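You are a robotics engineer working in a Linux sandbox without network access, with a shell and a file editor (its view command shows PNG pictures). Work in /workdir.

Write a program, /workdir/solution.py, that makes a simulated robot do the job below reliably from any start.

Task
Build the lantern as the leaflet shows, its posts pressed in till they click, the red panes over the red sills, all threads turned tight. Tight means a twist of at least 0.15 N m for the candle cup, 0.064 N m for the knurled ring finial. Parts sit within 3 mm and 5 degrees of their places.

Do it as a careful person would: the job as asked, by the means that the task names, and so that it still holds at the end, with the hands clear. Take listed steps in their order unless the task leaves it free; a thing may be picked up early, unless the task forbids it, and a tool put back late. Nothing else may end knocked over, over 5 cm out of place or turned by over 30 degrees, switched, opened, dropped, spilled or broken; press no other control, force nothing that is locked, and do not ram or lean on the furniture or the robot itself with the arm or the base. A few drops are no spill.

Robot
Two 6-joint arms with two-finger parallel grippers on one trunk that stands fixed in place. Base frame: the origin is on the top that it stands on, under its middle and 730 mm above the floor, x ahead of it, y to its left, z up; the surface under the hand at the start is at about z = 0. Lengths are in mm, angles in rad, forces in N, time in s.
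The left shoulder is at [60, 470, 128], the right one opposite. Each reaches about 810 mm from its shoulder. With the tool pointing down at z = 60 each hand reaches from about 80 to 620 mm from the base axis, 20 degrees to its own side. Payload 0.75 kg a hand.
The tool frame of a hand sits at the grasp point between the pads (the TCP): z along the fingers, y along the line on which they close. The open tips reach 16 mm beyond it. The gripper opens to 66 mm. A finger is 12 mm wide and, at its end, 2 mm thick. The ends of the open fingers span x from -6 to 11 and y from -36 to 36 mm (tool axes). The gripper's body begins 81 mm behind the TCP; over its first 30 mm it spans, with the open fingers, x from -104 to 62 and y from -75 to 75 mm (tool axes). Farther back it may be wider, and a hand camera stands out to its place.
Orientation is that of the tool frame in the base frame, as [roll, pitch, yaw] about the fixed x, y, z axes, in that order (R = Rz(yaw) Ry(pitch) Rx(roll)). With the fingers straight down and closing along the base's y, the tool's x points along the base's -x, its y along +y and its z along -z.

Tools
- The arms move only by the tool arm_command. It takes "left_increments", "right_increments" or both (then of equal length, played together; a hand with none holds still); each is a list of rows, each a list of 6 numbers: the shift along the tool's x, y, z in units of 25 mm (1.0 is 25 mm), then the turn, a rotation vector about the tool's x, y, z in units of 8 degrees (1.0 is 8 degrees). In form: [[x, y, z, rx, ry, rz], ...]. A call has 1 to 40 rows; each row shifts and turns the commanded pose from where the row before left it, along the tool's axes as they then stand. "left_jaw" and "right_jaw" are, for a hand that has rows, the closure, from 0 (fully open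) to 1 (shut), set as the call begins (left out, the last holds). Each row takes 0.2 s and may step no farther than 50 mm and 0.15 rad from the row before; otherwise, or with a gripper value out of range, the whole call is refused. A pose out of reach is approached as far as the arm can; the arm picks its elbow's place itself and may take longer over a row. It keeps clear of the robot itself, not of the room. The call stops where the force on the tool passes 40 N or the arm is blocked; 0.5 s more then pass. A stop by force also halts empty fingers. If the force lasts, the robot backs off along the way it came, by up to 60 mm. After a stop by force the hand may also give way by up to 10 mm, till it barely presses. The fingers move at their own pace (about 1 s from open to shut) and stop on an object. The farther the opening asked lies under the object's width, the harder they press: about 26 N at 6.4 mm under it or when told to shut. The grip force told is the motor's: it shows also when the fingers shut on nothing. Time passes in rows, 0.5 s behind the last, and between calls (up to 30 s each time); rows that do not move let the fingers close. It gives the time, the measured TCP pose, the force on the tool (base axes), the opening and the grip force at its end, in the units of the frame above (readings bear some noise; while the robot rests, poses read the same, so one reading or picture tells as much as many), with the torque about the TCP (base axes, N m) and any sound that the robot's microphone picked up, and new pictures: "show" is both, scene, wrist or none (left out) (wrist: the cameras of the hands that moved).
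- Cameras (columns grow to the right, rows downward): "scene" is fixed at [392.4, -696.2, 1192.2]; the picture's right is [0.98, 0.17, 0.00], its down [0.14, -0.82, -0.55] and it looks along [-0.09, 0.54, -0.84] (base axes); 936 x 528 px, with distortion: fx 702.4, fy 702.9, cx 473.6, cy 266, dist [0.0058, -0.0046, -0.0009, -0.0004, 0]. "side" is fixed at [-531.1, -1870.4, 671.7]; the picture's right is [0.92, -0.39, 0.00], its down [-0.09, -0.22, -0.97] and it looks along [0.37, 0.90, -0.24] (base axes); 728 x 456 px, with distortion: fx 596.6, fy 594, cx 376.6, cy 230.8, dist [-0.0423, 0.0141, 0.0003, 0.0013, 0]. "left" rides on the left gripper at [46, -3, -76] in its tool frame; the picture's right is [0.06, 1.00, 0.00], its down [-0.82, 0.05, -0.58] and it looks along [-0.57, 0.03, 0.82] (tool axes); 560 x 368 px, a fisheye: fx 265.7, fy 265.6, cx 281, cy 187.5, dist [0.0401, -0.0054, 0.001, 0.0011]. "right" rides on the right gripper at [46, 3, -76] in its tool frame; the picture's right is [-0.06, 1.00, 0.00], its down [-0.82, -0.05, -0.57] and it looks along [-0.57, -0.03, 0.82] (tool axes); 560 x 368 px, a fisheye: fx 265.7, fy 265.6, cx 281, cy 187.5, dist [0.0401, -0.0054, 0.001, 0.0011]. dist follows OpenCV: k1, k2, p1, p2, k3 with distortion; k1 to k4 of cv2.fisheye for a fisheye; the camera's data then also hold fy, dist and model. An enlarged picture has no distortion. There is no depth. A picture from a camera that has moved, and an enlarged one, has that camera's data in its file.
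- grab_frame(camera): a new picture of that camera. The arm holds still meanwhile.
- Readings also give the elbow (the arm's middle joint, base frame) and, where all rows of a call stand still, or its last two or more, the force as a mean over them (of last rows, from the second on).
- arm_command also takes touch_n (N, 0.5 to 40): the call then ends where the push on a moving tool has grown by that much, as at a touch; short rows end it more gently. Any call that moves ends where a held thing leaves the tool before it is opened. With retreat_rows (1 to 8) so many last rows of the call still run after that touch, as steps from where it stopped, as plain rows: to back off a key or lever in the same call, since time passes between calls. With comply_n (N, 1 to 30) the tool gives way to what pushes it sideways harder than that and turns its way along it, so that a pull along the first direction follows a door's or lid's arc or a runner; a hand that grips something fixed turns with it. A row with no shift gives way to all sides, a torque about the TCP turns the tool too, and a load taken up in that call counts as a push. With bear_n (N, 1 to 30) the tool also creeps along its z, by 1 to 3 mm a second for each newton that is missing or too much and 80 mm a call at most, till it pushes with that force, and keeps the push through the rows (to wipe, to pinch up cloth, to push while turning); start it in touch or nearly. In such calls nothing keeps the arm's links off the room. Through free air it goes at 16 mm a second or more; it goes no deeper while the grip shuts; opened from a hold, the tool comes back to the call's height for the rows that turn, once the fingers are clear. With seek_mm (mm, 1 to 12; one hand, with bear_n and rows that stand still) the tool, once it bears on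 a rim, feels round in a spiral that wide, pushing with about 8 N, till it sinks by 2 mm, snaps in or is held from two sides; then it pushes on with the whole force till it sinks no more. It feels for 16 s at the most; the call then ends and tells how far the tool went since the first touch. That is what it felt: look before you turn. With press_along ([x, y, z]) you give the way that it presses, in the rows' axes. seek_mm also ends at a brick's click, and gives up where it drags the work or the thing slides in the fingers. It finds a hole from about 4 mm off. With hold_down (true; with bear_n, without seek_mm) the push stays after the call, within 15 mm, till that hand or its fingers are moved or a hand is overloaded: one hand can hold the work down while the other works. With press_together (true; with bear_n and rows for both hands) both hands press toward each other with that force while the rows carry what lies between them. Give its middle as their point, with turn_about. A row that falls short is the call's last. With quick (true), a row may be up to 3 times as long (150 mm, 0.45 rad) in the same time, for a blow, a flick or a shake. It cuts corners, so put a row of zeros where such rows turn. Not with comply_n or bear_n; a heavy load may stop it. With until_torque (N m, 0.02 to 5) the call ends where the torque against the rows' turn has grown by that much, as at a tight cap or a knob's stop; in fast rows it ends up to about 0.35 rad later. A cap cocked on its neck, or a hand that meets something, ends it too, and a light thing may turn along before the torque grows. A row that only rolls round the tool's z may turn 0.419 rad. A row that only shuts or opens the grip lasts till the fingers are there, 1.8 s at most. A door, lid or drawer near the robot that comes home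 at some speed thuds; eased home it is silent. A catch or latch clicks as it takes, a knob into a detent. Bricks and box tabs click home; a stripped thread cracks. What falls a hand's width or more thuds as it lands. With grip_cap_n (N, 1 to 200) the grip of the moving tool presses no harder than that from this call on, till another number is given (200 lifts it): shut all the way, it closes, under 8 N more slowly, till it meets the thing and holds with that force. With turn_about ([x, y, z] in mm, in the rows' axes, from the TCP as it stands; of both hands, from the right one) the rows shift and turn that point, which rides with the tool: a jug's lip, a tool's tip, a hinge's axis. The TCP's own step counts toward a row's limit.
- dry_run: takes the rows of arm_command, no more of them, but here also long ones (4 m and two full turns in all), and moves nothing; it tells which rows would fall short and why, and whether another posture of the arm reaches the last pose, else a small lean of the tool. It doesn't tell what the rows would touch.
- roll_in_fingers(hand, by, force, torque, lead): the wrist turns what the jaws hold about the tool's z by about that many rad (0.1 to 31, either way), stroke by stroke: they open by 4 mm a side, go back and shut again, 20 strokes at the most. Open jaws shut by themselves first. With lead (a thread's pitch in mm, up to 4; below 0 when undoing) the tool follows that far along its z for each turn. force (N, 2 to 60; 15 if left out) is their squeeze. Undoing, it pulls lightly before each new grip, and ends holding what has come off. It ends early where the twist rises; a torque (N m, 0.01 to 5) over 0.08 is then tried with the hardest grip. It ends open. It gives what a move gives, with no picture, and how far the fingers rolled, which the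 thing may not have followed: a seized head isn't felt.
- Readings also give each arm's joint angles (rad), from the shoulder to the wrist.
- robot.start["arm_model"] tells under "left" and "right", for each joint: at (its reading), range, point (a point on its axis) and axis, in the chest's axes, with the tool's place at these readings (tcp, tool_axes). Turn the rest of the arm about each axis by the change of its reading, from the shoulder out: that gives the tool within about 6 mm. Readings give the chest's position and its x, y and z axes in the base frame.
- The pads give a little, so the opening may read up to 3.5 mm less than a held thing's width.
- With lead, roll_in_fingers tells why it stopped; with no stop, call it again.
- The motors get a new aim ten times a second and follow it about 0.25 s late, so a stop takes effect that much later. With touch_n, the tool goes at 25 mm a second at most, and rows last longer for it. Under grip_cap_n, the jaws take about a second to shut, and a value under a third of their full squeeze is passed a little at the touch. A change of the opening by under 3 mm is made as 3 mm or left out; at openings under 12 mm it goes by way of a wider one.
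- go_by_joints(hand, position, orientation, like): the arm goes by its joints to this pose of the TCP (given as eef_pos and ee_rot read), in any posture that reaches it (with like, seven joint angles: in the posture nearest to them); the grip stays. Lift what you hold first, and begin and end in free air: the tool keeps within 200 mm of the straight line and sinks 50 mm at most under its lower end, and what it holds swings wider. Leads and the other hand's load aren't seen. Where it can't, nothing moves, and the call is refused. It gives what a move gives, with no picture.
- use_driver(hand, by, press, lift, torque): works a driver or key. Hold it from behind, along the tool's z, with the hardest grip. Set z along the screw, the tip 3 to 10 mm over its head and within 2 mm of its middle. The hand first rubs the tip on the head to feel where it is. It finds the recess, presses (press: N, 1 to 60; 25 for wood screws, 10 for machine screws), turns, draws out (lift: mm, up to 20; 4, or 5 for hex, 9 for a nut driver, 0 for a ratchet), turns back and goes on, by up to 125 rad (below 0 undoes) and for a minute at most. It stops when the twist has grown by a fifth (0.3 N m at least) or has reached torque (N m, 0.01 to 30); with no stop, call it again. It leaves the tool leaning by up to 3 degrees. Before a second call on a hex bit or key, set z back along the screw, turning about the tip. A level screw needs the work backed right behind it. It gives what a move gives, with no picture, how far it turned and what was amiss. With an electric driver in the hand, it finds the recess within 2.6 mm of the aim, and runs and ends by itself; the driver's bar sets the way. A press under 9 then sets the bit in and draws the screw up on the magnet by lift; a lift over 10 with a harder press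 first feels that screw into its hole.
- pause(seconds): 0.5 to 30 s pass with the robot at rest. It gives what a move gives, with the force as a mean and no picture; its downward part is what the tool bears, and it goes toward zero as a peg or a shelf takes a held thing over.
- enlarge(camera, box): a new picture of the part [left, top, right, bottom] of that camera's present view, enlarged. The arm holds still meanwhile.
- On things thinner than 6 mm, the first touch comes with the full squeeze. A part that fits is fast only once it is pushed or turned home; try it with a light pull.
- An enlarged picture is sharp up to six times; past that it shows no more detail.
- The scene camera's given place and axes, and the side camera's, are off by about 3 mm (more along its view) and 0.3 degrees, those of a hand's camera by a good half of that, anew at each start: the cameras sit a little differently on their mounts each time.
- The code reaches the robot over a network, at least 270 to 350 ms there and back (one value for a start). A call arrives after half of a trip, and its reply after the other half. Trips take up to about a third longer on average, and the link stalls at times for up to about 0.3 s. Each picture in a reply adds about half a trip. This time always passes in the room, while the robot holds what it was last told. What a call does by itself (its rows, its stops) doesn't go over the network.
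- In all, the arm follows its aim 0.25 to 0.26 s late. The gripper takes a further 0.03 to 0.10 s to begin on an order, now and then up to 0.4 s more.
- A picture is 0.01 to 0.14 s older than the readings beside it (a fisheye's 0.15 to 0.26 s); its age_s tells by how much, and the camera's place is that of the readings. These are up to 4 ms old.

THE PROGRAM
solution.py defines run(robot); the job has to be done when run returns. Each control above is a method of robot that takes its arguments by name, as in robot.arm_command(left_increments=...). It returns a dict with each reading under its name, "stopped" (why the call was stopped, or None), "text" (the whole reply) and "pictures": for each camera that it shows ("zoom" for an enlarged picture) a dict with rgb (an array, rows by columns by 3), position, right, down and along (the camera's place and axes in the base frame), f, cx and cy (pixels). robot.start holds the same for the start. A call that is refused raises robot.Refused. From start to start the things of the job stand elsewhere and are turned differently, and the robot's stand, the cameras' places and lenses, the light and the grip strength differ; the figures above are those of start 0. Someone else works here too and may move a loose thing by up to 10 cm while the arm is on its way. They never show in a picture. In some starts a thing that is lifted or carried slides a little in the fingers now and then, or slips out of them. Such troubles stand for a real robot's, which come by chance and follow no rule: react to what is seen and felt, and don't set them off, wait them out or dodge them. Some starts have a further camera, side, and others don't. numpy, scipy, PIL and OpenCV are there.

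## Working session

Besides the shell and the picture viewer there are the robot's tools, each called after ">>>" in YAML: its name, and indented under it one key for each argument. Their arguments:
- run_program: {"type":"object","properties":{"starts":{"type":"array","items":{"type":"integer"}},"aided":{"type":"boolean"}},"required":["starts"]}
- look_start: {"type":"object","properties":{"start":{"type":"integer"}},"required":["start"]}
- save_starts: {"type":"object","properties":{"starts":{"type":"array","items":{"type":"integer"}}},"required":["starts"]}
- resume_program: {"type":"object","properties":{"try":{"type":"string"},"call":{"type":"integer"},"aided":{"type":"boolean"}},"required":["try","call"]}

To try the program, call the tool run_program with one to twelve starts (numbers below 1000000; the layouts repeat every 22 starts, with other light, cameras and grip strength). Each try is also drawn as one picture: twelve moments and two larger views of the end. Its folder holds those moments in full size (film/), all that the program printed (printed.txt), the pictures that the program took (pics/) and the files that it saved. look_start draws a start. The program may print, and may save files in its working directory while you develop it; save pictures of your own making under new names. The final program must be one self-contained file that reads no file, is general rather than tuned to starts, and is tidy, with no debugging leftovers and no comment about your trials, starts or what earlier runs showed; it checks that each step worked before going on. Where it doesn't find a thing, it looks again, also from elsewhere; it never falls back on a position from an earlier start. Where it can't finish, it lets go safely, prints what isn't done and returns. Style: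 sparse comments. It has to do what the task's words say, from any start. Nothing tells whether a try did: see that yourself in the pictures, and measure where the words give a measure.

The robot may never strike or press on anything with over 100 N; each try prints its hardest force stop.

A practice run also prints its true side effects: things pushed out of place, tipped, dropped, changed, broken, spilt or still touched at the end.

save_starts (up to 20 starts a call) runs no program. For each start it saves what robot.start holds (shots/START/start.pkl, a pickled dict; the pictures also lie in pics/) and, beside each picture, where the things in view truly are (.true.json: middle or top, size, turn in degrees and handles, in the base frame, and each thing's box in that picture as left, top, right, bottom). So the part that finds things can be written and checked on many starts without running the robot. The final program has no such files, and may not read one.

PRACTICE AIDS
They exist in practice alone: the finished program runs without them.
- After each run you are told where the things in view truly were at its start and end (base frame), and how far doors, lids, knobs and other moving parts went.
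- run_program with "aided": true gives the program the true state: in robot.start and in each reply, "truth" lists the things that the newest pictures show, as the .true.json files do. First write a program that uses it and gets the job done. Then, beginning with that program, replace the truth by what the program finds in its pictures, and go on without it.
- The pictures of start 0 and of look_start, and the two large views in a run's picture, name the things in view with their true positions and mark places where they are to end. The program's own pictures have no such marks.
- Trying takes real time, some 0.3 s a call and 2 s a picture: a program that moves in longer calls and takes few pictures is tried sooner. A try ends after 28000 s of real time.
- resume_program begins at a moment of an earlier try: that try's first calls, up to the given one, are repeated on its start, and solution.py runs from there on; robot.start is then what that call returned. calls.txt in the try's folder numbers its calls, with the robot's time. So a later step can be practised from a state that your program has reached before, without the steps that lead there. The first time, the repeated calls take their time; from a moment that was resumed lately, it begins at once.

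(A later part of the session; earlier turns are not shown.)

```bash
cd /workdir && cat src/c_fit.py src/d_parts.py
```

```text
# ---------------------------------------------------------------- edge models

def polygon(r, n, z=0.0, turn=0.0, at=(0, 0, 0)):
    return polar(r, turn + around(n), z) + at


def rectangle(x, y, z=0.0):
    return np.array([[x, y, z], [-x, y, z], [-x, -y, z], [x, -y, z]], float)


class Shape:
    """Edges that show in pictures, round walls that show as outlines, and convex solids that hide things."""

    def __init__(self):
        self.lines, self.walls, self.tubes, self.solids = [], [], [], []

    def line(self, a, b, weight=1.0):
        self.lines.append(np.r_[a, b, weight])

    def loop(self, points, weight=1.0):
        for a, b in zip(points, np.roll(points, -1, 0)):
            self.line(a, b, weight)

    def circle(self, r, z, weight=1.0, at=(0, 0, 0)):
        self.loop(polygon(r * 1.002, 40, z, at=at), weight)

    def solid(self, points):
        self.solids.append(ConvexHull(points))

    def prism(self, low, high, top=1.0, sides=1.0, foot=0.0):
        self.solid(np.vstack([low, high]))
        for points, weight in ((high, top), (low, foot)):
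            if weight:
                self.loop(points, weight)
        for a, b in zip(low, high) if sides else ():
            self.line(a, b, sides)

    def wall(self, profile, weight=1.0, solid=True, at=(0, 0, 0)):
        """A smooth round wall through the points (r, z), about an axis along z."""
        r, z = np.array(profile, float).T
        slope = np.gradient(r, z)
        for i in range(len(r) - 1 if weight else 0):
            self.walls.append([r[i], z[i], slope[i], r[i + 1], z[i + 1], slope[i + 1], weight, at[0], at[1]])
        if solid:
            self.solid(np.vstack([polygon(a, 14, b, at=at) for a, b in profile]))

    def tube(self, points, r, weight=1.0):
        self.tubes += [np.r_[a, b, weight, r] for a, b in zip(points[:-1], points[1:])]

    def done(self, spacing=8):
        self.lines, self.walls = np.reshape(self.lines, (-1, 7)), np.reshape(self.walls, (-1, 9))
        self.tubes = np.reshape(self.tubes, (-1, 8))
        planes = [h.equations[np.unique(h.equations.round(3) + 0.0, axis=0, return_index=True)[1]] for h in self.solids]
        self.planes = np.vstack(planes).astype(np.float32)
        self.starts = np.cumsum([0] + [len(p) for p in planes[:-1]])
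        self.corners = np.vstack([h.points[h.vertices] for h in self.solids])
        self.low, self.high = self.corners.min(0), self.corners.max(0)
        self.middle = (self.low + self.high) / 2
        P = np.vstack([np.linspace(a, np.linspace(b, c, int(2 * norm(c - b) / spacing) + 2),
                                   int(2 * max(norm(b - a), norm(c - a)) / spacing) + 2).reshape(-1, 3)
                       for h in self.solids for a, b, c in h.points[h.simplices]])
        P = P[np.argsort(-norm(P - self.middle))]
        self.points = P[np.unique(np.round(P / spacing), axis=0, return_index=True)[1]]
        return self

    def distance(self, P, cap):
        """How far each point lies outside, as far as that is less than cap."""
        d = np.maximum(self.low - P, P - self.high).max(1)
        near = d < cap
        heights = P[near].astype(np.float32) @ self.planes[:, :3].T + self.planes[:, 3]
        d[near] = np.maximum(np.maximum.reduceat(heights, self.starts, 1).min(1), d[near])
        return d

    def segments(self, eye):
        r0, z0, s0, r1, z1, s1, weight, x, y = self.walls.T
        ex, ey, at = eye[0] - x, eye[1] - y, np.c_[x, y, 0 * x]
        c0, c1 = ((r + s * (eye[2] - z)) / np.maximum(np.hypot(ex, ey), 1e-6) for r, z, s in ((r0, z0, s0), (r1, z1, s1)))
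        weight = weight * (np.maximum(np.abs(c0), np.abs(c1)) < 0.98)
        A, B = self.tubes[:, :3], self.tubes[:, 3:6]
        aside = unit(np.cross(B - A, eye - (A + B) / 2)) * self.tubes[:, 7:]
        out = [self.lines]
        for side in (-1, 1):
            a0, a1 = (np.arctan2(ey, ex) + side * np.arccos(np.clip(c, -1, 1)) for c in (c0, c1))
            out.append(np.c_[polar(r0, a0, z0) + at, polar(r1, a1, z1) + at, weight])
            out.append(np.c_[A + side * aside, B + side * aside, self.tubes[:, 6]])
        return np.vstack(out)

    def hides(self, eye, P, margin=-0.25):
        ray = np.where(np.abs(P - eye) < 1e-9, 1e-9, P - eye)
        a, b = (self.low - 3 - eye) / ray, (self.high + 3 - eye) / ray
        hidden = np.maximum(np.minimum(a, b).max(1), 0) < np.minimum(np.maximum(a, b).min(1), 1)
        if hidden.any():
            near, far = (X.astype(np.float32) @ self.planes[:, :3].T + (self.planes[:, 3] - np.float32(margin))
                         for X in (P[hidden], eye))
            t = near / np.where(near == far, np.float32(1e-6), near - far)
            enter = np.maximum.reduceat(np.where(near > 0, np.where(far > 0, 2, t), 0), self.starts, 1)
            hidden[hidden] = (enter < np.minimum.reduceat(np.where(far > 0, t, 1), self.starts, 1)).any(1)
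        return hidden


def outline(view, shape, T, others=(), step=5.0, clip=True):
    """Visible edge points of a shape at pose T: points, directions (both in base axes) and weights."""
    eye = view.T[:3, 3]
    S = shape.segments(apply(inv(T), eye))
    S = S[S[:, 6] > 0]
    A, B = apply(T, S[:, :3]), apply(T, S[:, 3:6])
    a, b = view.project(A), view.project(B)
    ends = np.r_[0, np.cumsum(np.minimum(np.linalg.norm(b - a, axis=1), 1500))]
    at = np.arange(0.5 * step, ends[-1], step)
    index = np.searchsorted(ends, at) - 1
    t = (at - ends[index]) / np.maximum(np.diff(ends)[index], 1e-9)
    D = (B - A)[index]
    P, weight = A[index] + D * t[:, None], S[index, 6]
    keep = apply(inv(view.T), P)[:, 2] > 10
    if clip:
        keep &= view.inside(view.project(P), 4)
    blockers = [(shape, T, -0.25)] + [(s, U, -0.25) for s, U in others if s is not shape or U is not T]
    for s, U, margin in [(s, view.T @ U, margin) for s, U, margin in view.blockers] + blockers:
        if keep.any():
            R, p = U[:3, :3], U[:3, 3]
            keep[keep] = ~s.hides((eye - p) @ R, (P[keep] - p) @ R, margin)
    return P[keep], unit(D[keep]), weight[keep]


def smooth(view, blur):
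    if ('smooth', blur) not in view.cache:
        view.cache['smooth', blur] = cv2.GaussianBlur(np.log(view.rgb.astype(np.float32) + 40), (0, 0), blur)
    return view.cache['smooth', blur]


def edge_maps(view, spread):
    """How clearly an edge of each of 8 directions passes within some pixels of each pixel."""
    if ('maps', spread) not in view.cache:
        image = smooth(view, 1.0)
        gx, gy = (cv2.Sobel(image, cv2.CV_32F, i, 1 - i) / 8 for i in (1, 0))
        xx, yy, xy = (cv2.GaussianBlur(v.sum(2), (0, 0), 0.8) for v in (gx * gx, gy * gy, gx * gy))
        size, angle = np.sqrt(np.hypot(xx - yy, 2 * xy)), np.arctan2(2 * xy, xx - yy)
        clear = size ** 2 / (size ** 2 + (0.03 + 2 * np.median(size)) ** 2)
        disc = cv2.getStructuringElement(cv2.MORPH_ELLIPSE, (2 * int(spread * 0.6) + 1,) * 2)
        maps = np.array([cv2.GaussianBlur(cv2.dilate(clear * np.maximum(np.cos(angle - k * np.pi / 4), 0) ** 2, disc),
                                          (0, 0), 0.5 * spread) for k in range(8)], np.float32)
        view.cache['maps', spread] = maps - 0.7 * maps.mean(0)
    return view.cache['maps', spread]


def normals(view, P, D):
    uv = view.project(P)
    along = unit(view.project(P + 0.2 * D) - uv)
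    return uv, along, along[..., ::-1] * [-1, 1]


def match(view, P, D, weight, motions, spread):
    """Scores many rigid motions of a set of edge points."""
    maps = edge_maps(view, spread)
    normal = normals(view, P, D)[2]
    bins = np.round(np.arctan2(normal[:, 1], normal[:, 0]) * 8 / np.pi).astype(int) % 8
    M = (inv(view.T) @ motions).astype(np.float32)
    uv = view.pixels(np.einsum('hij,nj->hni', M[:, :3, :3], P.astype(np.float32), optimize=True) + M[:, None, :3, 3])
    u, v = np.moveaxis(np.clip(np.rint(uv), 0, view.size - 1).astype(int), -1, 0)
    return (maps[bins, v, u] * view.inside(uv, 2)) @ weight


def edge_candidates(view, uv, along, normal, reach, count=5):
    """Offsets and clearness of the strongest edges across each model edge."""
    blur = 0.7 if reach < 9 else 1.0 if reach < 20 else 1.6
    d = np.arange(-np.ceil(reach) - 2, np.ceil(reach) + 3)
    grid = uv[:, None] + normal[:, None] * d[:, None]
    profile = sum(cv2.remap(smooth(view, blur), (grid + s * blur * along[:, None]).astype(np.float32), None,
                            cv2.INTER_CUBIC, borderMode=cv2.BORDER_REPLICATE) for s in (-3, -1.5, 0, 1.5, 3)) / 5
    g = np.linalg.norm(profile[:, 2:] - profile[:, :-2], axis=2) * blur
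    a, b, c = g[:, :-2], g[:, 1:-1], g[:, 2:]
    offset = d[2:-2] + np.clip(0.5 * (a - c) / np.minimum(a - 2 * b + c, -1e-9), -0.5, 0.5)
    floor = 0.02 + 2 * np.percentile(g, 30)
    clear = b * b / (b * b + floor ** 2) * (b >= a) * (b > c) * (0.4 + 0.6 * b / (b.max(1, keepdims=True) + 1e-9))
    best = np.argsort(-clear, 1)[:, :count]
    return np.take_along_axis(offset, best, 1), np.take_along_axis(clear, best, 1)


def motion(frame, x):
    """Rigid motions from shifts and turns along a frame's axes."""
    return frame @ pose(rot(x[..., 3:]), x[..., :3]) @ inv(frame)


class Fit:
    """Moves a rigid group of things, [(shape, pose)], till its edges lie on those of the pictures.

    sigma, six spreads or their covariance, says how far it may be off along and about the axes of frame."""

    def __init__(self, views, things, frame, sigma, others=(), search=True, reach=9, x=(0,) * 6, polish=True):
        self.views, self.things, self.frame, self.others = views, things, frame, list(others)
        self.prior = np.linalg.inv(np.diag(np.square(sigma) + 1e-12) if np.ndim(sigma) == 1 else sigma)
        self.x, self.info = np.array(x, float), np.zeros((6, 6))
        self.match = self.score = self.proof = self.count = 0
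        if search:
            self.search()
        for reach, width in ((reach, 0.35 * reach), (5, 1.3), (3, 0.8)) if polish else ():
            self.refine(reach, width)
        self.M = motion(frame, self.x)
        self.T = self.M @ things[0][1]
        self.cov = np.linalg.inv(self.info + self.prior)

    def samples(self, view, step, clip=True):
        M = motion(self.frame, self.x)
        things = [(s, M @ T) for s, T in self.things]
        parts = [outline(view, s, T, things + self.others, step, clip) for s, T in things]
        return [np.concatenate(v) for v in zip(*parts)]

    def slopes(self, view, P, normal):
        """Pixels across each edge for each unit of the six motions."""
        uv = view.project(P)
        g = np.stack([((view.project(P + 0.1 * e) - uv) * normal).sum(1) / 0.1 for e in np.eye(3)], 1)
        R = self.frame[:3, :3]
        return np.c_[g @ R, np.cross(P - self.frame[:3, 3] - R @ self.x[:3], g) @ R]

    def search(self, tries=1500):
        rng = np.random.default_rng(0)
        sets = []
        for view in self.views:
            P, D, w = self.samples(view, 6)
            if len(P) > 8:
                pick = rng.permutation(len(P))[:max(90, 260 // len(self.views))]
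                sets.append((view, P[pick], D[pick], w[pick], self.slopes(view, P[pick], normals(view, P[pick], D[pick])[2])))
        if not sets:
            return
        J = np.vstack([s[4] for s in sets])
        H = J.T @ J / len(J)
        X, cov = np.zeros((1, 6)), 1.7 * np.linalg.inv(self.prior)
        spread = np.sqrt(np.trace(H @ cov))
        for tolerance in [t for t in (16, 10, 6, 4) if t < 0.6 * spread] + [2.5, 2.5]:
            X = np.vstack([X, X[rng.integers(len(X), size=tries)] + rng.normal(size=(tries, 6)) @ np.linalg.cholesky(cov).T])
            M = motion(self.frame, X)
            score = sum(match(v, P, D, w, M, tolerance) for v, P, D, w, _ in sets) / sum(s[3].sum() for s in sets)
            order = np.argsort(0.004 * (X @ self.prior * X).sum(1) - score)
            X, self.match = X[order[:25]], score[order[0]]
            cov = np.linalg.inv(H / (0.3 * tolerance) ** 2 + 4 * self.prior)
        self.x = X[0]

    def refine(self, reach, width):
        rows = []
        for view in self.views:
            P, D, w = self.samples(view, 5)
            if len(P):
                uv, along, normal = normals(view, P, D)
                rows.append((self.slopes(view, P, normal), w, heading(normal)) + edge_candidates(view, uv, along, normal, reach))
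        if not rows:
            return
        J, w, slant, offset, clear = (np.concatenate(v) for v in zip(*rows))
        dx = np.zeros(6)
        for s in np.geomspace(width, 0.55 * width, 7):
            near = clear * np.exp(-0.5 * ((offset - (J @ dx)[:, None]) / s) ** 2) + 1e-12
            found = near.sum(1)
            k = w * found / (found + 0.12) / (s * s * 12)
            self.info = (J * k[:, None]).T @ J
            target = (near * offset).sum(1) / found
            dx = np.linalg.solve(self.info + self.prior, (k * target) @ J - self.prior @ self.x)
        self.x = self.x + dx
        near = clear * np.exp(-0.5 * ((offset - (J @ dx)[:, None]) / 1.0) ** 2)
        met = np.minimum(1.5 * near.max(1), 1)
        self.score, self.count = met @ w / w.sum(), len(w)
        sectors = w[:, None] * np.cos(slant[:, None] - around(6) / 2) ** 8
        self.proof = (met @ sectors / (sectors.sum(0) + 2)).min()


# ---------------------------------------------------------------- the kit's parts (mm)

BOARD_TOP = 10.0
POST_CIRCLE, SOCKET_FLOOR, SOCKET_TOP, SILL_TOP, STUD_TOP = 68.0, 8.0, 21.0, 23.8, 16.4
SILL_CIRCLE = POST_CIRCLE * np.cos(30 * DEG)
POST_FOOT, POST_LENGTH, POST_SHOULDER = 9.7, 125.0, 116.0
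PANE_HALF, PANE_HEIGHT = 29.0, 100.0
DOME_PLATE, DOME_NECK, DOME_STUD = 7.0, 85.0, 93.0
POST_HOLES = [(x, y) for y in (165, 225, 285) for x in (-50, -115)]
PANE_SLOTS = [(x, y) for y in (-200, -290) for x in (60, -15, -90)]
POST_RACK, PANE_RACK = (-82.5, 225, 57.5, 85, 12), (-15, -245, 95, 85, 20)


def board_shape():
    s = Shape()
    s.prism(rectangle(165, 410, -BOARD_TOP), rectangle(165, 410), 0.5, 0, 0.2)
    s.loop(rectangle(161, 406))
    for x, y, dx, dy, h in (POST_RACK, PANE_RACK):
        s.prism(rectangle(dx, dy) + [x, y, 0], rectangle(dx, dy, h) + [x, y, 0], 1, 0.5, 0.3)
    return s.done(500)


def base_shape():
    s = Shape()
    s.prism(polygon(89.5, 6), polygon(89.5, 6, 4), 1, 0, 0.4)
    s.prism(polygon(83.2, 6, 4), polygon(83.2, 6, SOCKET_FLOOR), 0.4, 0, 0)
    for k in range(6):
        at = polar(POST_CIRCLE, k * 60 * DEG)
        corners = [polygon(r, 6, z, 30 * DEG, at) for r in (13.36, 8.24) for z in (SOCKET_FLOOR, SOCKET_TOP)]
        s.loop(corners[1])
        s.loop(corners[3], 1.5)
        for j in range(6):
            s.solid(np.vstack([c[[j - 1, j]] for c in corners]))
            s.line(corners[0][j], corners[1][j], 0.4)
        T = pose(rz((k * 60 + 30) * DEG)) @ shift(EX * SILL_CIRCLE)
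        s.prism(apply(T, rectangle(4.85, 22.4, SOCKET_FLOOR)), apply(T, rectangle(4.85, 22.4, SILL_TOP)), 1, 0, 0)
    s.wall([(3, SOCKET_FLOOR), (3, STUD_TOP - 1)])
    s.circle(2, STUD_TOP)
    return s.done(500)


def post_shape():
    s = Shape()
    s.prism(polygon(7.9, 6, 0, 30 * DEG), polygon(7.9, 6, 12, 30 * DEG), 0, 0.5, 0.5)
    s.wall([(10.5, 12), (10.5, 13.5)], 0)
    s.circle(10.5, 13.5, 1.5)
    s.wall([(4.6, 13.5), (4.6, 110)], 0)
    s.wall([(3, POST_SHOULDER), (3, 121)])
    s.wall([(3, 121), (0.8, POST_LENGTH)])
    for k in range(6):
        T = pose(rz((k * 60 + 30) * DEG))

        def pair(x, y, z):
            return [apply(T @ pose(rz(-side * 30 * DEG)), [x, side * y, z]) for side in (-1, 1)]
        low, high, top = pair(9.18, 1.56, 13.5), pair(9.18, 1.56, 109.6), pair(9.2, 2.95, POST_SHOULDER)
        ridge, tip = apply(T, [[9.67, 0, 13.5], [9.67, 0, POST_SHOULDER]]), apply(T, [5.9, 0, POST_SHOULDER])
        s.solid(np.vstack([low, high, top, ridge, tip, pair(4.6, 1.56, 13.5), pair(4.6, 1.56, 109.6)]))
        s.line(*ridge, 0.5)
        for a, b, c in zip(low, high, top):
            s.line(a, b)
            s.line(b, c)
        s.loop([ridge[1], top[0], tip, top[1]], 1.5)
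    return s.done()


def pane_shape():
    s = Shape()
    s.prism(rectangle(1, PANE_HALF), rectangle(1, PANE_HALF, PANE_HEIGHT), 1, 1, 1)
    return s.done()


def ring_shape():
    s = Shape()
    for k in range(6):
        at = polar(POST_CIRCLE, k * 60 * DEG)
        s.wall([(9.8, 0), (9.8, 9)], 0.5, at=at)
        s.circle(3.75, 9, 2, at)
        T = pose(rz((k * 60 + 30) * DEG))
        s.solid(apply(T, [[x, y * x * 0.577, z] for x in (53.25, 64.6) for y in (-1, 1) for z in (0, 9)]))
        for z, weight in ((9, 1), (0, 0.4)):
            arc = polar(9.8, (k * 60 + np.linspace(-85, 85, 14)) * DEG, z) + at
            for a, b in zip(arc[:-1], arc[1:]):
                s.line(a, b, weight)
            for x in (53.25, 64.6):
                s.line(apply(T, [x, -25, z]), apply(T, [x, 25, z]), weight)
    return s.done()


def dome_shape():
    s = Shape()
    s.prism(polygon(74, 6, DOME_PLATE), polygon(74, 6, 9.6), 1, 0, 0.7)
    s.wall([(47, 9.6), (49.6, 20), (51, 29), (47.7, 38), (41.3, 48), (27.2, 58), (14.3, 65.5)], 0.6)
    s.wall([(11.9, 68), (11.9, DOME_NECK)])
    s.wall([(3, DOME_NECK), (3, DOME_STUD - 1)])
    for r, z, weight in ((47.3, 9.6, 0.4), (38.85, 50.4, 0.6), (14.3, 65.5, 0.6), (11.9, 68, 0.6),
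                         (11.9, DOME_NECK, 1.5), (2, DOME_STUD, 1.5)):
        s.circle(r, z, weight)
    return s.done()


def cup_shape():
    s = Shape()
    for r, z, weight in ((22.2, 30, 1.5), (19.9, 30, 1.5), (22.2, 12.8, 0.7), (11.1, 0, 0.4)):
        s.circle(r, z, weight)
    s.wall([(22.2, 12.8), (22.2, 30)], 0.7, solid=False)
    s.wall([(11.1, 0), (11.1, 12.8)], 0.5)
    s.wall([(22.2, 12.8), (22.2, 14)], 0)
    corners = [polygon(r, 12, z) for r in (22.2, 20.7) for z in (12.8, 30)]
    for j in range(12):
        s.solid(np.vstack([c[[j - 1, j]] for c in corners]))
    return s.done()


def candle_shape():
    s = Shape()
    s.wall([(18.05, 1), (18.05, 44)])
    s.circle(17.8, 44.3)
    s.circle(17.9, 0.8)
    return s.done()


def finial_shape():
    s = Shape()
    s.wall([(12.1, 0), (12.1, 13.2)])
    s.wall([(12.1, 13.2), (4, 17)], 0)
    for r, z in ((12.1, 0), (12.1, 13.2), (3.7, 0)):
        s.circle(r, z)
    a = np.linspace(-60, 240, 25) * DEG
    loop = np.c_[11.2 * np.cos(a), 0 * a, 28 + 11.2 * np.sin(a)]
    s.tube(loop, 2.4)
    for ends in zip(loop[:-3:3], loop[3::3]):
        s.solid(np.vstack([p + 1.6 * np.r_[np.eye(3), -np.eye(3)] for p in ends]))
    return s.done()


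BOARD, BASE, POST, PANE, RING = board_shape(), base_shape(), post_shape(), pane_shape(), ring_shape()
DOME, CUP, CANDLE, FINIAL = dome_shape(), cup_shape(), candle_shape(), finial_shape()
```

```bash
cd /workdir && cat src/e_arm.py src/f_kinds.py
```

```text
# ---------------------------------------------------------------- the arms

JAW, FINGER_TIP, PAD = 66.0, 16.0, np.array([2.5, 0, 11.0])
JOINT_LOW = np.array([-2.6, -0.9, 0.3, -2.3, 0.25, -2.9])
JOINT_HIGH = np.array([2.6, 1.33, 2.65, 2.3, 2.1, 2.9])
JOINT_PLAY = np.array([[0, 3], [-1, 13], [-3, 10], [0, 3], [0, 5], [0, 5]]) * 1e-3  # middle and half width
JOINT_JITTER = np.array([1.2, 2.5, 2.5, 2, 2.5, 3]) * 1e-3
JOINT_GIVE = 1 / np.array([100, 265, 260, 40, 120, 20]) * 1e-3  # rad per N mm
SUBSETS = grid(*[(0, 1)] * 6)


def finger_shape(side):
    s = Shape()
    cuts = [[(x, side * (0.075 * (FINGER_TIP - z) + y), z) for x in xs for y in (0, thick)] for z, xs, thick in (
        (FINGER_TIP, (-3.5, 8.5), 2), (-30, (-17, 18), 17), (-40, (-20, 21), 20), (-45, (-22, 26), 20),
        (-53, (-24, 27.5), 20), (-62, (-22, 22), 20), (-82, (-18, 20), 20))]
    s.solid(np.vstack(cuts[:3]))
    s.solid(np.vstack(cuts[2:]))
    return s.done()


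def blocks_shape(spacing, *blocks):
    s = Shape()
    for block in blocks:
        s.solid(grid(*block) if len(block) == 3 else block)
    return s.done(spacing)


FINGERS = finger_shape(1), finger_shape(-1)
PALM = blocks_shape(18, ((-27, 27), (-78, 78), (-110, -79)), ((27, 63), (-12, 12), (-96, -66)),
                    ((-105, -27), (-32, 32), (-136, -81)), ((-36, 30), (-36, 36), (-232, -110)))
FOREARM = blocks_shape(40, ((-30, 30), (-42, 42), (-25, 300)))
UPPER_ARM = blocks_shape(45, np.vstack([rectangle(28, 38, 60), grid((-84, 30), (-40, 40), (265, 330))]))
ARM_SHAPES = [UPPER_ARM, FOREARM, PALM, *FINGERS]


class Chain:
    """Kinematics of one arm: waist, shoulder, elbow and a wrist of three joints."""

    def __init__(self, model, chest):
        self.shoulder, elbow, wrist = apply(chest, np.array(model['point'])[[1, 3, 5]])
        self.upper, self.fore = norm(elbow - self.shoulder), norm(wrist - elbow)
        self.hand = norm(apply(chest, model['tcp']) - wrist)

    def frames(self, q):
        waist = rz(q[..., 0])
        upper = pose(waist @ ry(q[..., 1]), self.shoulder)
        fore = upper @ pose(ry(q[..., 2]), EZ * self.upper)
        wrist = pose(rz(q[..., 3]) @ ry(q[..., 4]) @ rz(q[..., 5]), EZ * self.fore)
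        return upper, fore, fore @ wrist @ shift(EZ * self.hand)

    def fk(self, q):
        return self.frames(q)[2]

    def ik(self, T):
        d = T[..., :3, 3] - self.hand * T[..., :3, 2] - self.shoulder
        a, b, c = self.upper, self.fore, norm(d)
        bend = np.arccos(np.clip((c * c - a * a - b * b) / (2 * a * b), -1, 1))
        lift = np.arccos(d[..., 2] / c) - np.arctan2(b * np.sin(bend), a + b * np.cos(bend))
        W = (rz(heading(d)) @ ry(lift + bend)).swapaxes(-1, -2) @ T[..., :3, :3]
        return np.stack([heading(d), lift, bend, heading(W[..., 2]), np.arccos(np.clip(W[..., 2, 2], -1, 1)),
                         np.arctan2(W[..., 2, 1], -W[..., 2, 0])], -1)

    def jacobian(self, q):
        return gap(self.fk(q), self.fk(q + 1e-5 * np.eye(6))).T / 1e-5


def within_limits(q, slack=0.0):
    return ((q > JOINT_LOW - slack) & (q < JOINT_HIGH + slack)).all(-1)


class Arm:
    """One arm. It learns where it truly is from its camera, and how far its joints trail their aims."""

    ERRORS = np.array([0.03, 0.015, 0.015, 0.05, 0.02, 0.06, 7, 7, 1.5, 2, 2, 2, 0.004, 0.004, 0.004])

    def __init__(self, robot, name):
        self.robot, self.name, start = robot, name, robot.start
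        self.chain = Chain(start['arm_model'][name], pose(np.array(start['chest axes']).T, start['chest position']))
        self.foot = shift(self.chain.shoulder * [1, 1, 0])
        self.read(start)
        self.aim, self.play, self.play_doubt = self.q.copy(), JOINT_PLAY.copy(), np.eye(2) * np.full((6, 1, 1), 0.003 ** 2)
        self.lens = View(start['pictures'][name])
        self.mount = inv(self.chain.fk(self.q)) @ self.lens.T
        self.errors, self.doubt, self.sightings = np.zeros(15), np.diag(self.ERRORS ** 2), []
        self.bias, self.held, self.hold = np.eye(4), None, None

    def read(self, reply):
        self.reply = reply
        T = pose(Rotation.from_euler('xyz', reply[self.name + '_ee_rot']).as_matrix(), reply[self.name + '_eef_pos'])
        self.q, self.opening = self.chain.ik(T), reply[self.name + '_grip_width']

    def frames(self, q=None):
        q = self.q if q is None else q
        return [self.bias @ shift(self.errors[6:9]) @ T for T in self.chain.frames(q + self.errors[:6])]

    def tool(self, q=None):
        return self.frames(q)[2]

    def solve(self, T):
        return self.chain.ik(inv(self.bias @ shift(self.errors[6:9])) @ T) - self.errors[:6]

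    def parts(self, q=None, opening=None):
        upper, fore, tool = self.frames(q)
        half = EY * (self.opening if opening is None else opening) / 2
        return list(zip(ARM_SHAPES, (upper, fore, tool, tool @ shift(half), tool @ shift(-half))))

    def bulk(self, q=None):
        return self.parts(q) + ([(self.held.shape, self.tool(q) @ self.hold)] if self.held else [])

    def camera_on_tool(self):
        return pose(rot(self.errors[12:]), self.errors[9:12]) @ self.mount

    def camera_tool(self, q, errors):
        """The tool's pose as it would follow from its camera's, for a set of errors."""
        T = shift(errors[..., 6:9]) @ self.chain.fk(q + errors[..., :6])
        return T @ pose(rot(errors[..., 12:]), errors[..., 9:12])

    def slopes(self, q):
        T = self.camera_tool(q, self.errors)
        nudged = self.camera_tool(q[..., None, :], self.errors + 1e-5 * np.eye(15))
        return T, gap(T[..., None, :, :], nudged).swapaxes(-1, -2) / 1e-5

    def spread(self):
        """How far the camera may be from where it is thought to be."""
        J = self.slopes(self.q)[1]
        return np.sqrt(np.diag(J @ self.doubt @ J.T) + np.repeat([1.2, 0.005], 3) ** 2)

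    def learn(self, camera, info):
        """Takes in a measured pose of the camera."""
        cov = np.linalg.inv(info + np.diag(np.repeat([50, 0.3], 3) ** -2.0)) + np.diag(np.repeat([0.5, 0.002], 3) ** 2)
        alike = [s for s in self.sightings if np.abs(s[0] - self.q).max() < 0.08]
        self.sightings = [s for s in self.sightings if all(s is not a for a in alike[1:])]
        self.sightings.append((self.q, camera @ inv(self.mount), np.linalg.inv(cov)))
        q, seen, W = (np.array(v) for v in zip(*self.sightings))
        for _ in range(4):
            T, J = self.slopes(q)
            e = gap(T, seen)
            trust = 1 / (1 + np.einsum('ni,nij,nj->n', e, W, e) / 30)
            JW = J.swapaxes(1, 2) @ W * trust[:, None, None]
            self.doubt = np.linalg.inv((JW @ J).sum(0) + np.diag(self.ERRORS ** -2))
            self.errors = self.errors + self.doubt @ ((JW @ e[..., None]).sum(0)[:, 0] - self.errors / self.ERRORS ** 2)
        self.bias = camera @ inv(self.camera_tool(self.q, self.errors) @ self.mount)

    def steps(self, path, pace):
        """A path of joint angles, from here on, cut into even steps of about pace millimetres."""
        path = np.vstack([self.q, path])
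        fine = np.vstack([path[:1]] + [np.linspace(a, b, 9)[1:] for a, b in zip(path[:-1], path[1:])])
        T = self.chain.fk(fine)
        d = gap(T[:-1], T[1:])
        size = np.max([norm(d[:, :3]), 300 * norm(d[:, 3:]), 200 * np.abs(np.diff(fine, axis=0)).max(1)], 0)
        along = np.r_[0, np.cumsum(size + 1e-9)]
        at = np.linspace(0, along[-1], int(along[-1] / pace) + 2)
        return np.stack([np.interp(at, along, v) for v in fine.T], 1)

    def send(self, aims, jaw=None, **options):
        """Gives the arm a row of aims; tells whether it went through them all."""
        aims = [*aims, aims[-1], aims[-1]]
        if jaw is not None:
            options[self.name + '_jaw'] = float(np.clip(1 - jaw / JAW, 0, 1))
        while aims:
            turn = self.chain.fk(np.array([self.aim, aims[0]]))
            d = gap(*turn)
            count = int(max(norm(d[:3]) / 45, norm(d[3:]) / 0.14)) + 1
            aims[:1] = np.linspace(self.aim, aims[0], count + 1)[1:]
            T = self.chain.fk(np.array([self.aim] + aims[:40]))
            D = inv(T[:-1]) @ T[1:]
            rows = np.c_[D[:, :3, 3] / 25, rotvec(D[:, :3, :3]) / (8 * DEG)]
            fits = (norm(rows[:, :3]) < 1.9) & (norm(rows[:, 3:]) * 8 * DEG < 0.145)
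            count = len(rows) if fits.all() else int(np.argmin(fits))
            self.read(self.robot.arm_command(**{self.name + '_increments': rows[:count].tolist()}, **options))
            self.aim, aims = aims[count - 1], aims[count:]
            if self.reply['stopped'] or 'out of reach' in self.reply['text']:
                self.aim = self.q.copy()
                return False
        return True

    def lead(self, q, way):
        """How far each aim has to lie ahead of its joint to move it one way (1) or the other (-1)."""
        reach = norm((self.chain.fk(q)[..., :3, 3] - self.chain.shoulder)[..., :2])
        weight = np.multiply.outer(np.maximum(reach - 280, 0), [0, 4e-5, 0, 0, 0, 0])
        return self.play[:, 0] - weight + way * (self.play[:, 1] + weight)

    def learn_play(self, before, way):
        gone = self.q - before
        miss = self.aim - self.q - self.lead(self.q, way)
        stuck = way * gone < 0.001
        miss = np.clip(miss + 0.002 * way * stuck, -0.03, 0.03)
        drift = np.minimum(0.0004 + 0.02 * np.abs(gone).max(), 0.005)
        P = self.play_doubt + np.diag([drift, 0.25 * drift]) ** 2
        h = np.c_[np.ones(6), way] * ((np.abs(way) == 1) & (~stuck | (way * miss > 0)))[:, None]
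        Ph = np.einsum('jab,jb->ja', P, h)
        gain = Ph / ((Ph * h).sum(1) + JOINT_JITTER ** 2)[:, None]
        self.play = np.maximum(self.play + gain * miss[:, None], [-1, 0.001])
        self.play_doubt = P - gain[:, :, None] * Ph[:, None, :]

    def follow(self, path, pace=26, push=None, **options):
        """Moves along a path of joint angles, each aim led by its joint's play; push is a force to end with."""
        Q, before, ways = self.steps(path, pace), self.q, [np.zeros(6)]
        for step in np.diff(Q, axis=0):
            ways.append(np.clip(ways[-1] + step / 0.002, -1, 1))
        aims = Q + self.lead(Q, np.array(ways[1:2] + ways[1:]))
        if push is not None:
            load = JOINT_GIVE * (push @ self.chain.jacobian(Q[-1])[:3])
            load += self.lead(Q[-1], np.clip(load / 0.004, -1, 1))
            aims = np.vstack([aims, np.linspace(aims[-1], Q[-1] + load, int(norm(push) / 3) + 2)[1:]])
        done = self.send(aims, **options)
        if done and push is None:
            self.learn_play(before, ways[-1])
        return done

    def nudge(self, change, learn=True):
        """Turns some joints a little, while the aims of the others rest within their play."""
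        before, way = self.q, np.sign(change)
        taut = before + self.lead(before, 0.6 * way)
        done = self.send(np.linspace(taut, before + change + self.lead(before, way), int(np.abs(change).max() / 0.008) + 3))
        if done and learn:
            self.learn_play(before, way)
        return done

    def settle(self, T, point=PAD, above=0.0, within=(0.7, 1.8, 0.7 * DEG), tries=7):
        """Creeps up on pose T, by as few joints as will do; within: across, in height, in angle at a point of the tool.

        With above, it stays that much higher, at a place from which the shoulder alone lowers it through T."""
        for attempt in range(tries + 1):
            here = self.tool() @ shift(point)
            J = gap(here, self.tool(self.q + 1e-5 * np.eye(6)) @ shift(point)).T / 1e-5
            W = np.diag(1 / np.repeat(within, (2, 1, 3)))
            e = gap(here, T @ shift(point))
            if above:
                W[:2, 2] = -J[:2, 1] / J[2, 1] / within[0]
                e = e + J[:, 1] / J[2, 1] * above
            A, e = W @ J * SUBSETS[:, None], W @ e
            changes = np.linalg.pinv(A) @ e * SUBSETS
            left = norm(np.einsum('sij,sj->si', A, changes) - e) ** 2 + 0.5 * ((A * JOINT_JITTER) ** 2).sum((1, 2))
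            if np.abs(e).max() < 1 or left.argmin() == 0:
                return True
            if attempt == tries or not self.nudge(changes[left.argmin()]):
                return False

    def dip(self, depth):
        """Lowers the tool by the shoulder alone, so that it keeps its place across."""
        return self.nudge(np.eye(6)[1] * depth / -self.chain.jacobian(self.q)[2, 1], learn=False)

    def line(self, T):
        """Joint angles along the straight way to pose T."""
        here = self.tool()
        d = gap(here, T)
        count = int(max(norm(d[:3]) / 10, norm(d[3:]) / 0.05)) + 1
        Q = self.solve(moved(here, np.linspace(0, 1, count + 1)[1:, None] * d))
        if not within_limits(Q, 0.12).all() or np.abs(np.diff(np.vstack([self.q, Q]), axis=0)).max() > 0.6:
            raise Trouble('the %s arm cannot reach there' % self.name)
        return Q

    def slide(self, T, pace=12, **options):
        return self.follow(self.line(T), pace, **options)

    def grip(self, opening, force=200):
        self.send([self.aim], jaw=opening, grip_cap_n=force)


# ---------------------------------------------------------------- how each kind of part is gripped

UNFIT = 100.0


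class Kind:
    """A kind of part. grips: (width, yaws, contacts, cost), where cost(lean, contact) rates a grip for placing."""

    def __init__(self, shape, turns, rests, *grips):
        self.shape, self.turns, self.grips = shape, pose(rz(around(turns))), []
        self.rests = rx(np.array(rests) * DEG)
        for width, yaws, contacts, cost in grips:
            for yaw, lean in grid(yaws, range(-170, 181, 10)):
                for contact in contacts:
                    G = pose(down(yaw * DEG, lean * DEG), contact) @ shift(-PAD)
                    P, half = apply(inv(G), shape.points), EY * (width / 2 + 1)
                    if PALM.distance(P, 9).min() > 6 and min(FINGERS[0].distance(P - half, 9).min(),
                                                             FINGERS[1].distance(P + half, 9).min()) > 0:
                        self.grips.append((G, width, cost(lean, contact)))


def prefer(value, best, low, high, rate):
    return rate * abs(value - best) if low <= value <= high else UNFIT


def on_axis(*heights):
    return [(0, 0, z) for z in heights]


POSTS = Kind(POST, 6, (0, 90), (18.4, [30], on_axis(102, 80, 56, 32),
                                lambda lean, at: prefer(lean, 20, 0, 60, 0.1) + prefer(at[2], 102, 50, 110, 0.05)))
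PANES = Kind(PANE, 2, (0,), (2, [90], [(0, y, z) for y in (-12, 0, 12) for z in (91, 50, 15)],
                             lambda lean, at: prefer(lean, 10, -60, 60, 0.03) + prefer(at[2], 91, 80, 100, 0) + abs(at[1]) / 12),
             (58, [0], on_axis(90, 50, 15), lambda lean, at: 4 + prefer(lean, 20, -60, 70, 0.03) + prefer(at[2], 90, 80, 100, 0)))
CUPS = Kind(CUP, 24, (0, 46, 180), (44.4, [0], on_axis(22), lambda lean, at: prefer(lean, 10, -40, 50, 0.05)))
CANDLES = Kind(CANDLE, 24, (0, 90, 180), (36, [0], on_axis(32, 12),
                                          lambda lean, at: prefer(lean, 20, -60, 70, 0.04) + prefer(at[2], 32, 30, 40, 0)))
RINGS = Kind(RING, 6, (0,), (11.35, [0], [(0, SILL_CIRCLE, 6.5)], lambda lean, at: prefer(lean, 10, -40, 50, 0.05)),
             (11.35, [0], [(0, -SILL_CIRCLE, 6.5)], lambda lean, at: prefer(lean, 10, -40, 50, 0.05)))
DOMES = Kind(DOME, 6, (0,), (23.8, [0, 20, 40], on_axis(77), lambda lean, at: prefer(lean, 25, -30, 80, 0.04)))
FINIALS = Kind(FINIAL, 2, (0, 90), (24.2, range(0, 180, 30), on_axis(8), lambda lean, at: prefer(lean, 45, -30, 95, 0.03)))
```

```bash
cd /workdir && cat src/g_bench.py src/h_find.py
```

```text
# ---------------------------------------------------------------- the bench: what stands where, and ways round it

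FAR = 45.0
ROOM = blocks_shape(500, ((-900, 900), (-900, 900), (-80, -BOARD_TOP)), ((400, 500), (-900, 900), (-20, 1000)),
                    ((315, 400), (-900, 310), (290, 400)), ((-900, 900), (580, 680), (-20, 1000)),
                    ((-900, -170), (492, 600), (320, 440)),
                    [(x, y, z) for x, z in ((176, -10), (325, 262), (380, 262), (380, -10)) for y in (-235, 235)])
MAST = blocks_shape(500, np.vstack([polygon(58, 8), polygon(58, 8, 110), polygon(40, 8, 700, at=(-60, 0, 0))]))
PEDESTAL = blocks_shape(500, np.vstack([polygon(108, 8, z) for z in (0, 20)]), np.vstack([polygon(66, 8, z) for z in (0, 165)]))
SIGHT = polar(1, -17 * DEG)[[1, 2, 0]]


class Thing:
    def __init__(self, name, shape, T=None, kind=None, firm=False):
        self.name, self.shape, self.T, self.kind, self.firm, self.placed = name, shape, T, kind, firm, False

    @property
    def centre(self):
        return apply(self.T, self.shape.middle)

    @property
    def corners(self):
        return apply(self.T, self.shape.corners)


def kit_at(T):
    """The board with the things that have set places on it."""
    things = [Thing('board', BOARD, T, firm=True), Thing('base', BASE, T @ pose(rz(30 * DEG)), firm=True)]
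    things += [Thing('post', POST, T @ pose(rz(30 * DEG), (x, y, 0)), POSTS, True) for x, y in POST_HOLES]
    return things + [Thing('pane', PANE, T @ shift((x, y, 0)), PANES) for x, y in PANE_SLOTS]


def models(things):
    return [(t.shape, t.T) for t in things]


def find_kit(views):
    """Where the board lies, and the score of that find."""
    best = None
    for x, y in grid((300, 400), (-70, 40, 150)):
        T = shift((x, y, BOARD_TOP))
        fit = Fit(views, models(kit_at(T)), T, (40, 40, 3, 0.004, 0.004, 0.12), polish=False)
        best = fit if best is None or fit.match > best.match else best
    fit = Fit(views, models(kit_at(best.T)), best.T, (6, 6, 5, 0.005, 0.005, 0.015))
    return fit.T, fit.score


def strain(Q):
    """How awkward each posture is; endless beyond the joints' limits."""
    room = np.minimum(Q - JOINT_LOW, JOINT_HIGH - Q)
    cost = 30 * (np.maximum(0.3 - room, 0) ** 2).sum(-1) + 0.6 * Q[..., 3] ** 2 + 0.3 * Q[..., 5] ** 2
    return np.where(room.min(-1) > 0, cost, np.inf)


def cheapest(bounds, price, most=np.inf):
    """The lowest price and its index; prices are dear to work out, and none lies under its bound."""
    best = most, None
    for i in np.argsort(bounds):
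        if bounds[i] >= best[0]:
            break
        cost = price(i)
        best = (cost, i) if cost < best[0] else best
    return best


def arc(a, b):
    return norm((b - a) * [400, 500, 350, 120, 200, 80])


class Bench:
    def __init__(self, robot):
        self.robot, self.things = robot, []
        self.arms = [Arm(robot, 'left'), Arm(robot, 'right')]
        self.random = np.random.default_rng(0)

    def other(self, arm):
        return self.arms[arm is self.arms[0]]

    def standing(self, but=()):
        """All things whose place is known; those in a hand go with it."""
        for arm in self.arms:
            if arm.held:
                arm.held.T = arm.tool() @ arm.hold
        return [t for t in self.things if t.T is not None and t not in but]

    # ------------------------------------------------------------ looking

    def picture(self, arm, points=None):
        """A picture from a hand, enlarged round some points if they are given."""
        arm.lens.T = arm.tool() @ arm.camera_on_tool()
        if points is None:
            view = View(self.robot.grab_frame(camera=arm.name)['pictures'][arm.name])
        else:
            view = View(self.robot.enlarge(camera=arm.name, box=arm.lens.box(points))['pictures']['zoom'])
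        view.T, view.arm = arm.lens.T, arm
        view.blockers = [(s, inv(view.T) @ T, 1.5) for s, T in arm.parts()[3:] + self.other(arm).parts()]
        return view

    def look(self, arm, points=None, marks=None):
        """A picture whose camera has been placed by the things that stand firm in it."""
        view = self.picture(arm, points)
        marks = marks or [t for t in self.standing() if t.firm]
        spread = 1.5 * arm.spread()
        others = models(self.standing(marks))
        for search in (False, True)[int(spread[:3].max() > 5):]:
            fit = Fit([view], models(marks), shift(arm.tool()[:3, 3]), spread, others, search)
            if search:
                fit = Fit([view], models(marks), fit.frame, spread, others, False, 4, fit.x)
            if fit.count < 40 or fit.score > 0.5:
                break
        view.score, view.cov = fit.score if fit.count >= 40 else 0, np.diag(spread ** 2)
        if view.score > 0.4:
            view.T, view.cov = inv(fit.M) @ view.T, fit.cov
            arm.learn(view.T, fit.info)
        return view

    def vantage(self, arm, points, distance=220, rise=60 * DEG, company=None, shun=()):
        """Takes a hand's camera to where it sees these points well, if it is not at such a place already."""
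        centre = points.mean(0)
        yaw, lean, far = grid(np.arange(-90, 91, 15) * DEG, np.arange(-15, 91, 15) * DEG, (0.85, 1, 1.25, 1.6)).T
        T = pose(down(yaw + heading(centre - arm.chain.shoulder), lean), centre)
        Q = np.vstack([arm.q, arm.solve(T @ shift(-arm.mount[:3, 3] - distance * far[:, None] * SIGHT))])
        eyes = apply(arm.tool(Q), arm.mount[:3, 3])
        sight = unit(centre - eyes)
        bounds = strain(Q) + 3 * np.abs(np.log(norm(centre - eyes) / distance)) + arc(arm.q, Q) / 300
        bounds += 3 * np.abs(np.arcsin(-sight[:, 2]) - rise)
        bounds += sum(8 * np.maximum(np.abs(sight @ unit(centre - eye)) - 0.6, 0) for eye in shun)
        bounds[0] += -1 if sight[0] @ arm.tool()[:3, :3] @ SIGHT > np.cos(13 * DEG) else np.inf
        screens = self.other(arm).parts() + models(t for t in self.standing() if norm(t.centre - centre) > 1)

        def price(i):
            if self.clearance(arm, Q[i], company=company).min() < (16 if i == 0 else 22):
                return np.inf
            hidden = [s.hides(apply(inv(U), eyes[i]), apply(inv(U), points), -1) for s, U in screens]
            return bounds[i] + 6 * np.any(hidden, 0).mean()

        best = cheapest(bounds, price)[1]
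        if best is None:
            raise Trouble('no place to look from')
        if best:
            self.travel(arm, Q[best], jaw=None if arm.held else JAW)

    # ------------------------------------------------------------ keeping clear

    def clearance(self, arm, Q, opening=None, but=(), company=None, laden=True):
        """The room round the arm at each set of joint angles; company stands in for the other arm."""
        Q, other = np.reshape(Q, (-1, 6)), self.other(arm)
        parts = arm.parts(Q, opening) + ([(arm.held.shape, arm.tool(Q) @ arm.hold)] if arm.held and laden else [])
        P = np.concatenate([apply(T, shape.points) for shape, T in parts], 1)
        berth = np.repeat([12, 10, 5, 0, 0, 0][:len(parts)], [len(shape.points) for shape, T in parts])
        hand = berth < 10
        least = UPPER_ARM.distance(apply(inv(parts[0][1]), P[:, hand]).reshape(-1, 3), FAR).reshape(len(Q), -1).min(1)
        obstacles = models(self.standing([*but, arm.held, other.held])) + [(ROOM, self.things[0].T), (MAST, np.eye(4))]
        obstacles += [(PEDESTAL, a.foot) for a in self.arms]
        for shape, T in obstacles + (other.bulk() if company is None else company):
            near = norm(P - apply(T, shape.middle)) < norm(shape.high - shape.middle) + FAR
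            near &= hand | (shape is not PEDESTAL)
            if near.any():
                d = np.full(near.shape, FAR + 12)
                d[near] = shape.distance(apply(inv(T), P[near]), FAR)
                least = np.minimum(least, (d - berth).min(1))
        return np.minimum(least, FAR)

    def route(self, arm, goal, opening=None, margin=20):
        """A path of joint angles from here to the goal that keeps clear of everything, or None."""
        ends = np.array([arm.q, goal])
        openings = {arm.opening, arm.opening if opening is None else opening}

        def room(Q):
            return np.min([self.clearance(arm, Q, o) for o in openings], 0)

        tips, tight = arm.tool(ends)[:, :3, 3], room(ends)

        def free(a, b):
            Q = np.linspace(a, b, int(arc(a, b) / 16) + 2)
            for part in (Q[2::5], Q):
                needed = (tight - 1.5 + 0.15 * norm(arm.tool(part)[:, None, :3, 3] - tips)).min(1)
                if len(part) and (room(part) < np.minimum(margin, needed)).any():
                    return False
            return True

        if free(*ends):
            return [goal]
        trees = [[[ends[0]]], [[ends[1]]]]
        for attempt in range(160):
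            tree, rest = trees[attempt % 2], trees[1 - attempt % 2]
            branch = tree[self.random.integers(len(tree))] if attempt > 20 else tree[0]
            wide = min(1.0, attempt // 2 / 20)
            rise = shift(EZ * self.random.uniform(40, 110)) @ arm.tool(branch[-1])
            via = arm.solve(rise) + wide * self.random.normal(size=6) * [0.25, 0.15, 0.25, 0.2, 0.3, 0.4]
            via = np.clip(via, JOINT_LOW, JOINT_HIGH)
            if free(branch[-1], via):
                tree.append(branch + [via])
                for other in sorted(rest, key=lambda b: arc(b[-1], via))[:3]:
                    if free(via, other[-1]):
                        path = tree[-1] + other[::-1]
                        return (path[::-1] if attempt % 2 else path)[1:]

    def travel(self, arm, goal, jaw=None, insist=True):
        """Takes an arm through free air to these joint angles; the other one makes way if it has to."""
        other = self.other(arm)
        arm.bias = np.eye(4)
        path = self.route(arm, goal, jaw)
        if path is None and insist:
            self.park(other)
            path = self.route(arm, goal, jaw) or self.route(arm, goal, jaw, 8)
        if path is None:
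            raise Trouble('no clear way for the %s arm' % arm.name)
        if not arm.follow(path, jaw=jaw):
            raise Trouble('the %s arm was stopped: %s' % (arm.name, arm.reply['stopped']))

    def park(self, arm):
        at = np.array([350, np.sign(arm.chain.shoulder[1]) * 340, 270])
        goal = arm.solve(pose(down(heading(at - arm.chain.shoulder), 15 * DEG), at))
        if arc(arm.q, goal) > 40:
            self.travel(arm, goal, insist=False)

    def make_way(self, arm, Q):
        """Parks the other arm if it is where this one is going to be."""
        other = self.other(arm)
        if self.clearance(other, other.q, company=[p for q in Q for p in arm.bulk(q)]).min() < 16:
            self.park(other)


# ---------------------------------------------------------------- finding loose parts

TABLE = np.arange(-60, 660, 3.0), np.arange(-620, 680, 3.0)
LOOKOUTS = np.array([(440, 360, 0), (220, 460, 0), (150, 280, 0), (200, 60, 0), (170, -120, 0), (190, -350, 0),
                     (420, -330, 0), (400, -60, 0), (400, 120, 0), (420, 540, 0), (300, -520, 0), (60, 100, 0)], float)


class Finder(Bench):
    def ground(self, p):
        """The height of what a thing at p would lie on."""
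        return BOARD_TOP * (np.abs(apply(inv(self.things[0].T), p)[:2]) < BOARD.high[:2]).all()

    def screens(self, but=()):
        """All known solids that may stand between a camera and the table."""
        fixed = [(ROOM, self.things[0].T), (MAST, np.eye(4))] + [(PEDESTAL, a.foot) for a in self.arms]
        return models(self.standing(but)) + fixed

    def spots(self, view, thing, count):
        """Places where edges of all directions crowd together and no known thing accounts for them."""
        P, eye = grid(*TABLE, [18]), view.T[:3, 3]
        uv = view.project(P)
        seen = view.inside(uv, 3) & ((P - eye) @ view.T[:3, 2] > 0.3 * norm(P - eye))
        for shape, T in self.screens([thing]) + [(s, view.T @ U) for s, U, _ in view.blockers]:
            seen[seen] = ~shape.hides(apply(inv(T), eye), apply(inv(T), P[seen]), 4)
        u, v = np.clip(np.rint(uv), 0, view.size - 1).astype(int).T
        edges = (np.maximum(edge_maps(view, 2.5)[:, v, u] - 0.1, 0) * seen).reshape(8, *map(len, TABLE))
        size = np.sort(thing.shape.high - thing.shape.low)[1:].mean() / 3
        edges = np.array([cv2.GaussianBlur(e, (0, 0), 0.3 * size) for e in edges])
        crowd = np.sqrt(edges[:4] * edges[4:]).sum(0)
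        peaks = np.flatnonzero((crowd == cv2.dilate(crowd, np.ones((int(0.7 * size),) * 2))) & (crowd > 0.01))
        return P[peaks[np.argsort(-crowd.ravel()[peaks])[:count]]]

    def lying_ways(self, thing, at):
        """Poses in which a thing may rest with its middle over a point."""
        kind, poses = thing.kind, []
        for rest in kind.rests:
            period = 2 * np.pi / (len(kind.turns) if abs(rest[2, 2]) > 0.99 else 1)
            for yaw in np.arange(0, period - 0.01, 15 * DEG):
                R = rz(yaw) @ rest
                height = self.ground(at) - (thing.shape.corners @ R[2]).min()
                poses.append(pose(R, np.r_[(at - R @ thing.shape.middle)[:2], height]))
        return poses

    def guesses(self, view, thing, spots):
        """Fits of a thing near some spots of a picture, the best first."""
        shape, others, found = thing.shape, self.screens([thing]), []
        size = norm(shape.high - shape.low)
        for at in spots:
            step = max(size / 45, 2 / view.scale(at))
            slides = shift(grid(*[np.arange(-0.3 * size, 0.3 * size, step)] * 2, [0]))
            for T in self.lying_ways(thing, at):
                P, D, w = outline(view, shape, T, (), max(3, size * view.scale(at) / 22))
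                if len(P) > 12:
                    scores = match(view, P, D, w, slides, 4 if step * view.scale(at) > 2.5 else 2.5) / w.sum()
                    found.append((scores.max(), slides[scores.argmax()] @ T))
        fits = []
        for _, T in sorted(found, key=lambda f: -f[0])[:40]:
            if len(fits) < 8 and sum(norm(apply(f.T, shape.middle) - apply(T, shape.middle)) < size / 3 for f in fits) < 4:
                frame = shift(apply(T, shape.middle))
                fits.append(Fit([view], [(shape, T)], frame, (4, 4, 2, 0.09, 0.09, 0.12), others))
        return sorted((f for f in fits if f.count > 15), key=lambda f: -f.proof)

    def identify(self, arm, view, thing):
        """Looks for a thing in a hand's picture, and checks likely finds in enlarged ones."""
        tried = []
        for guess in self.guesses(view, thing, self.spots(view, thing, 5)):
            at = apply(guess.T, thing.shape.middle)
            if guess.proof < 0.3 or len(tried) == 2 or any(norm(at - p) < 20 for p in tried):
                continue
            tried.append(at)
            close = self.picture(arm, at + 1.3 * (apply(guess.T, thing.shape.corners) - at))
            fits = self.guesses(close, thing, [at])
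            if fits and fits[0].proof > 0.55:
                thing.T = fits[0].T
                return

    def search(self, things, near=None):
        """Looks over the table from one place after another till these things are found."""
        order = np.arange(len(LOOKOUTS)) if near is None else np.argsort(norm(LOOKOUTS - near))
        for rise in (75 * DEG, 50 * DEG):
            for at in ([] if near is None else [near * [1, 1, 0]]) + list(LOOKOUTS[order]):
                arm = self.arms[int(at[1] < 0)]
                try:
                    self.vantage(arm, polygon(60, 8, 20, at=at), 290, rise)
                except Trouble:
                    continue
                view = self.look(arm)
                for thing in things:
                    if thing.T is None:
                        self.identify(arm, view, thing)
                if all(thing.T is not None for thing in things):
                    return
```

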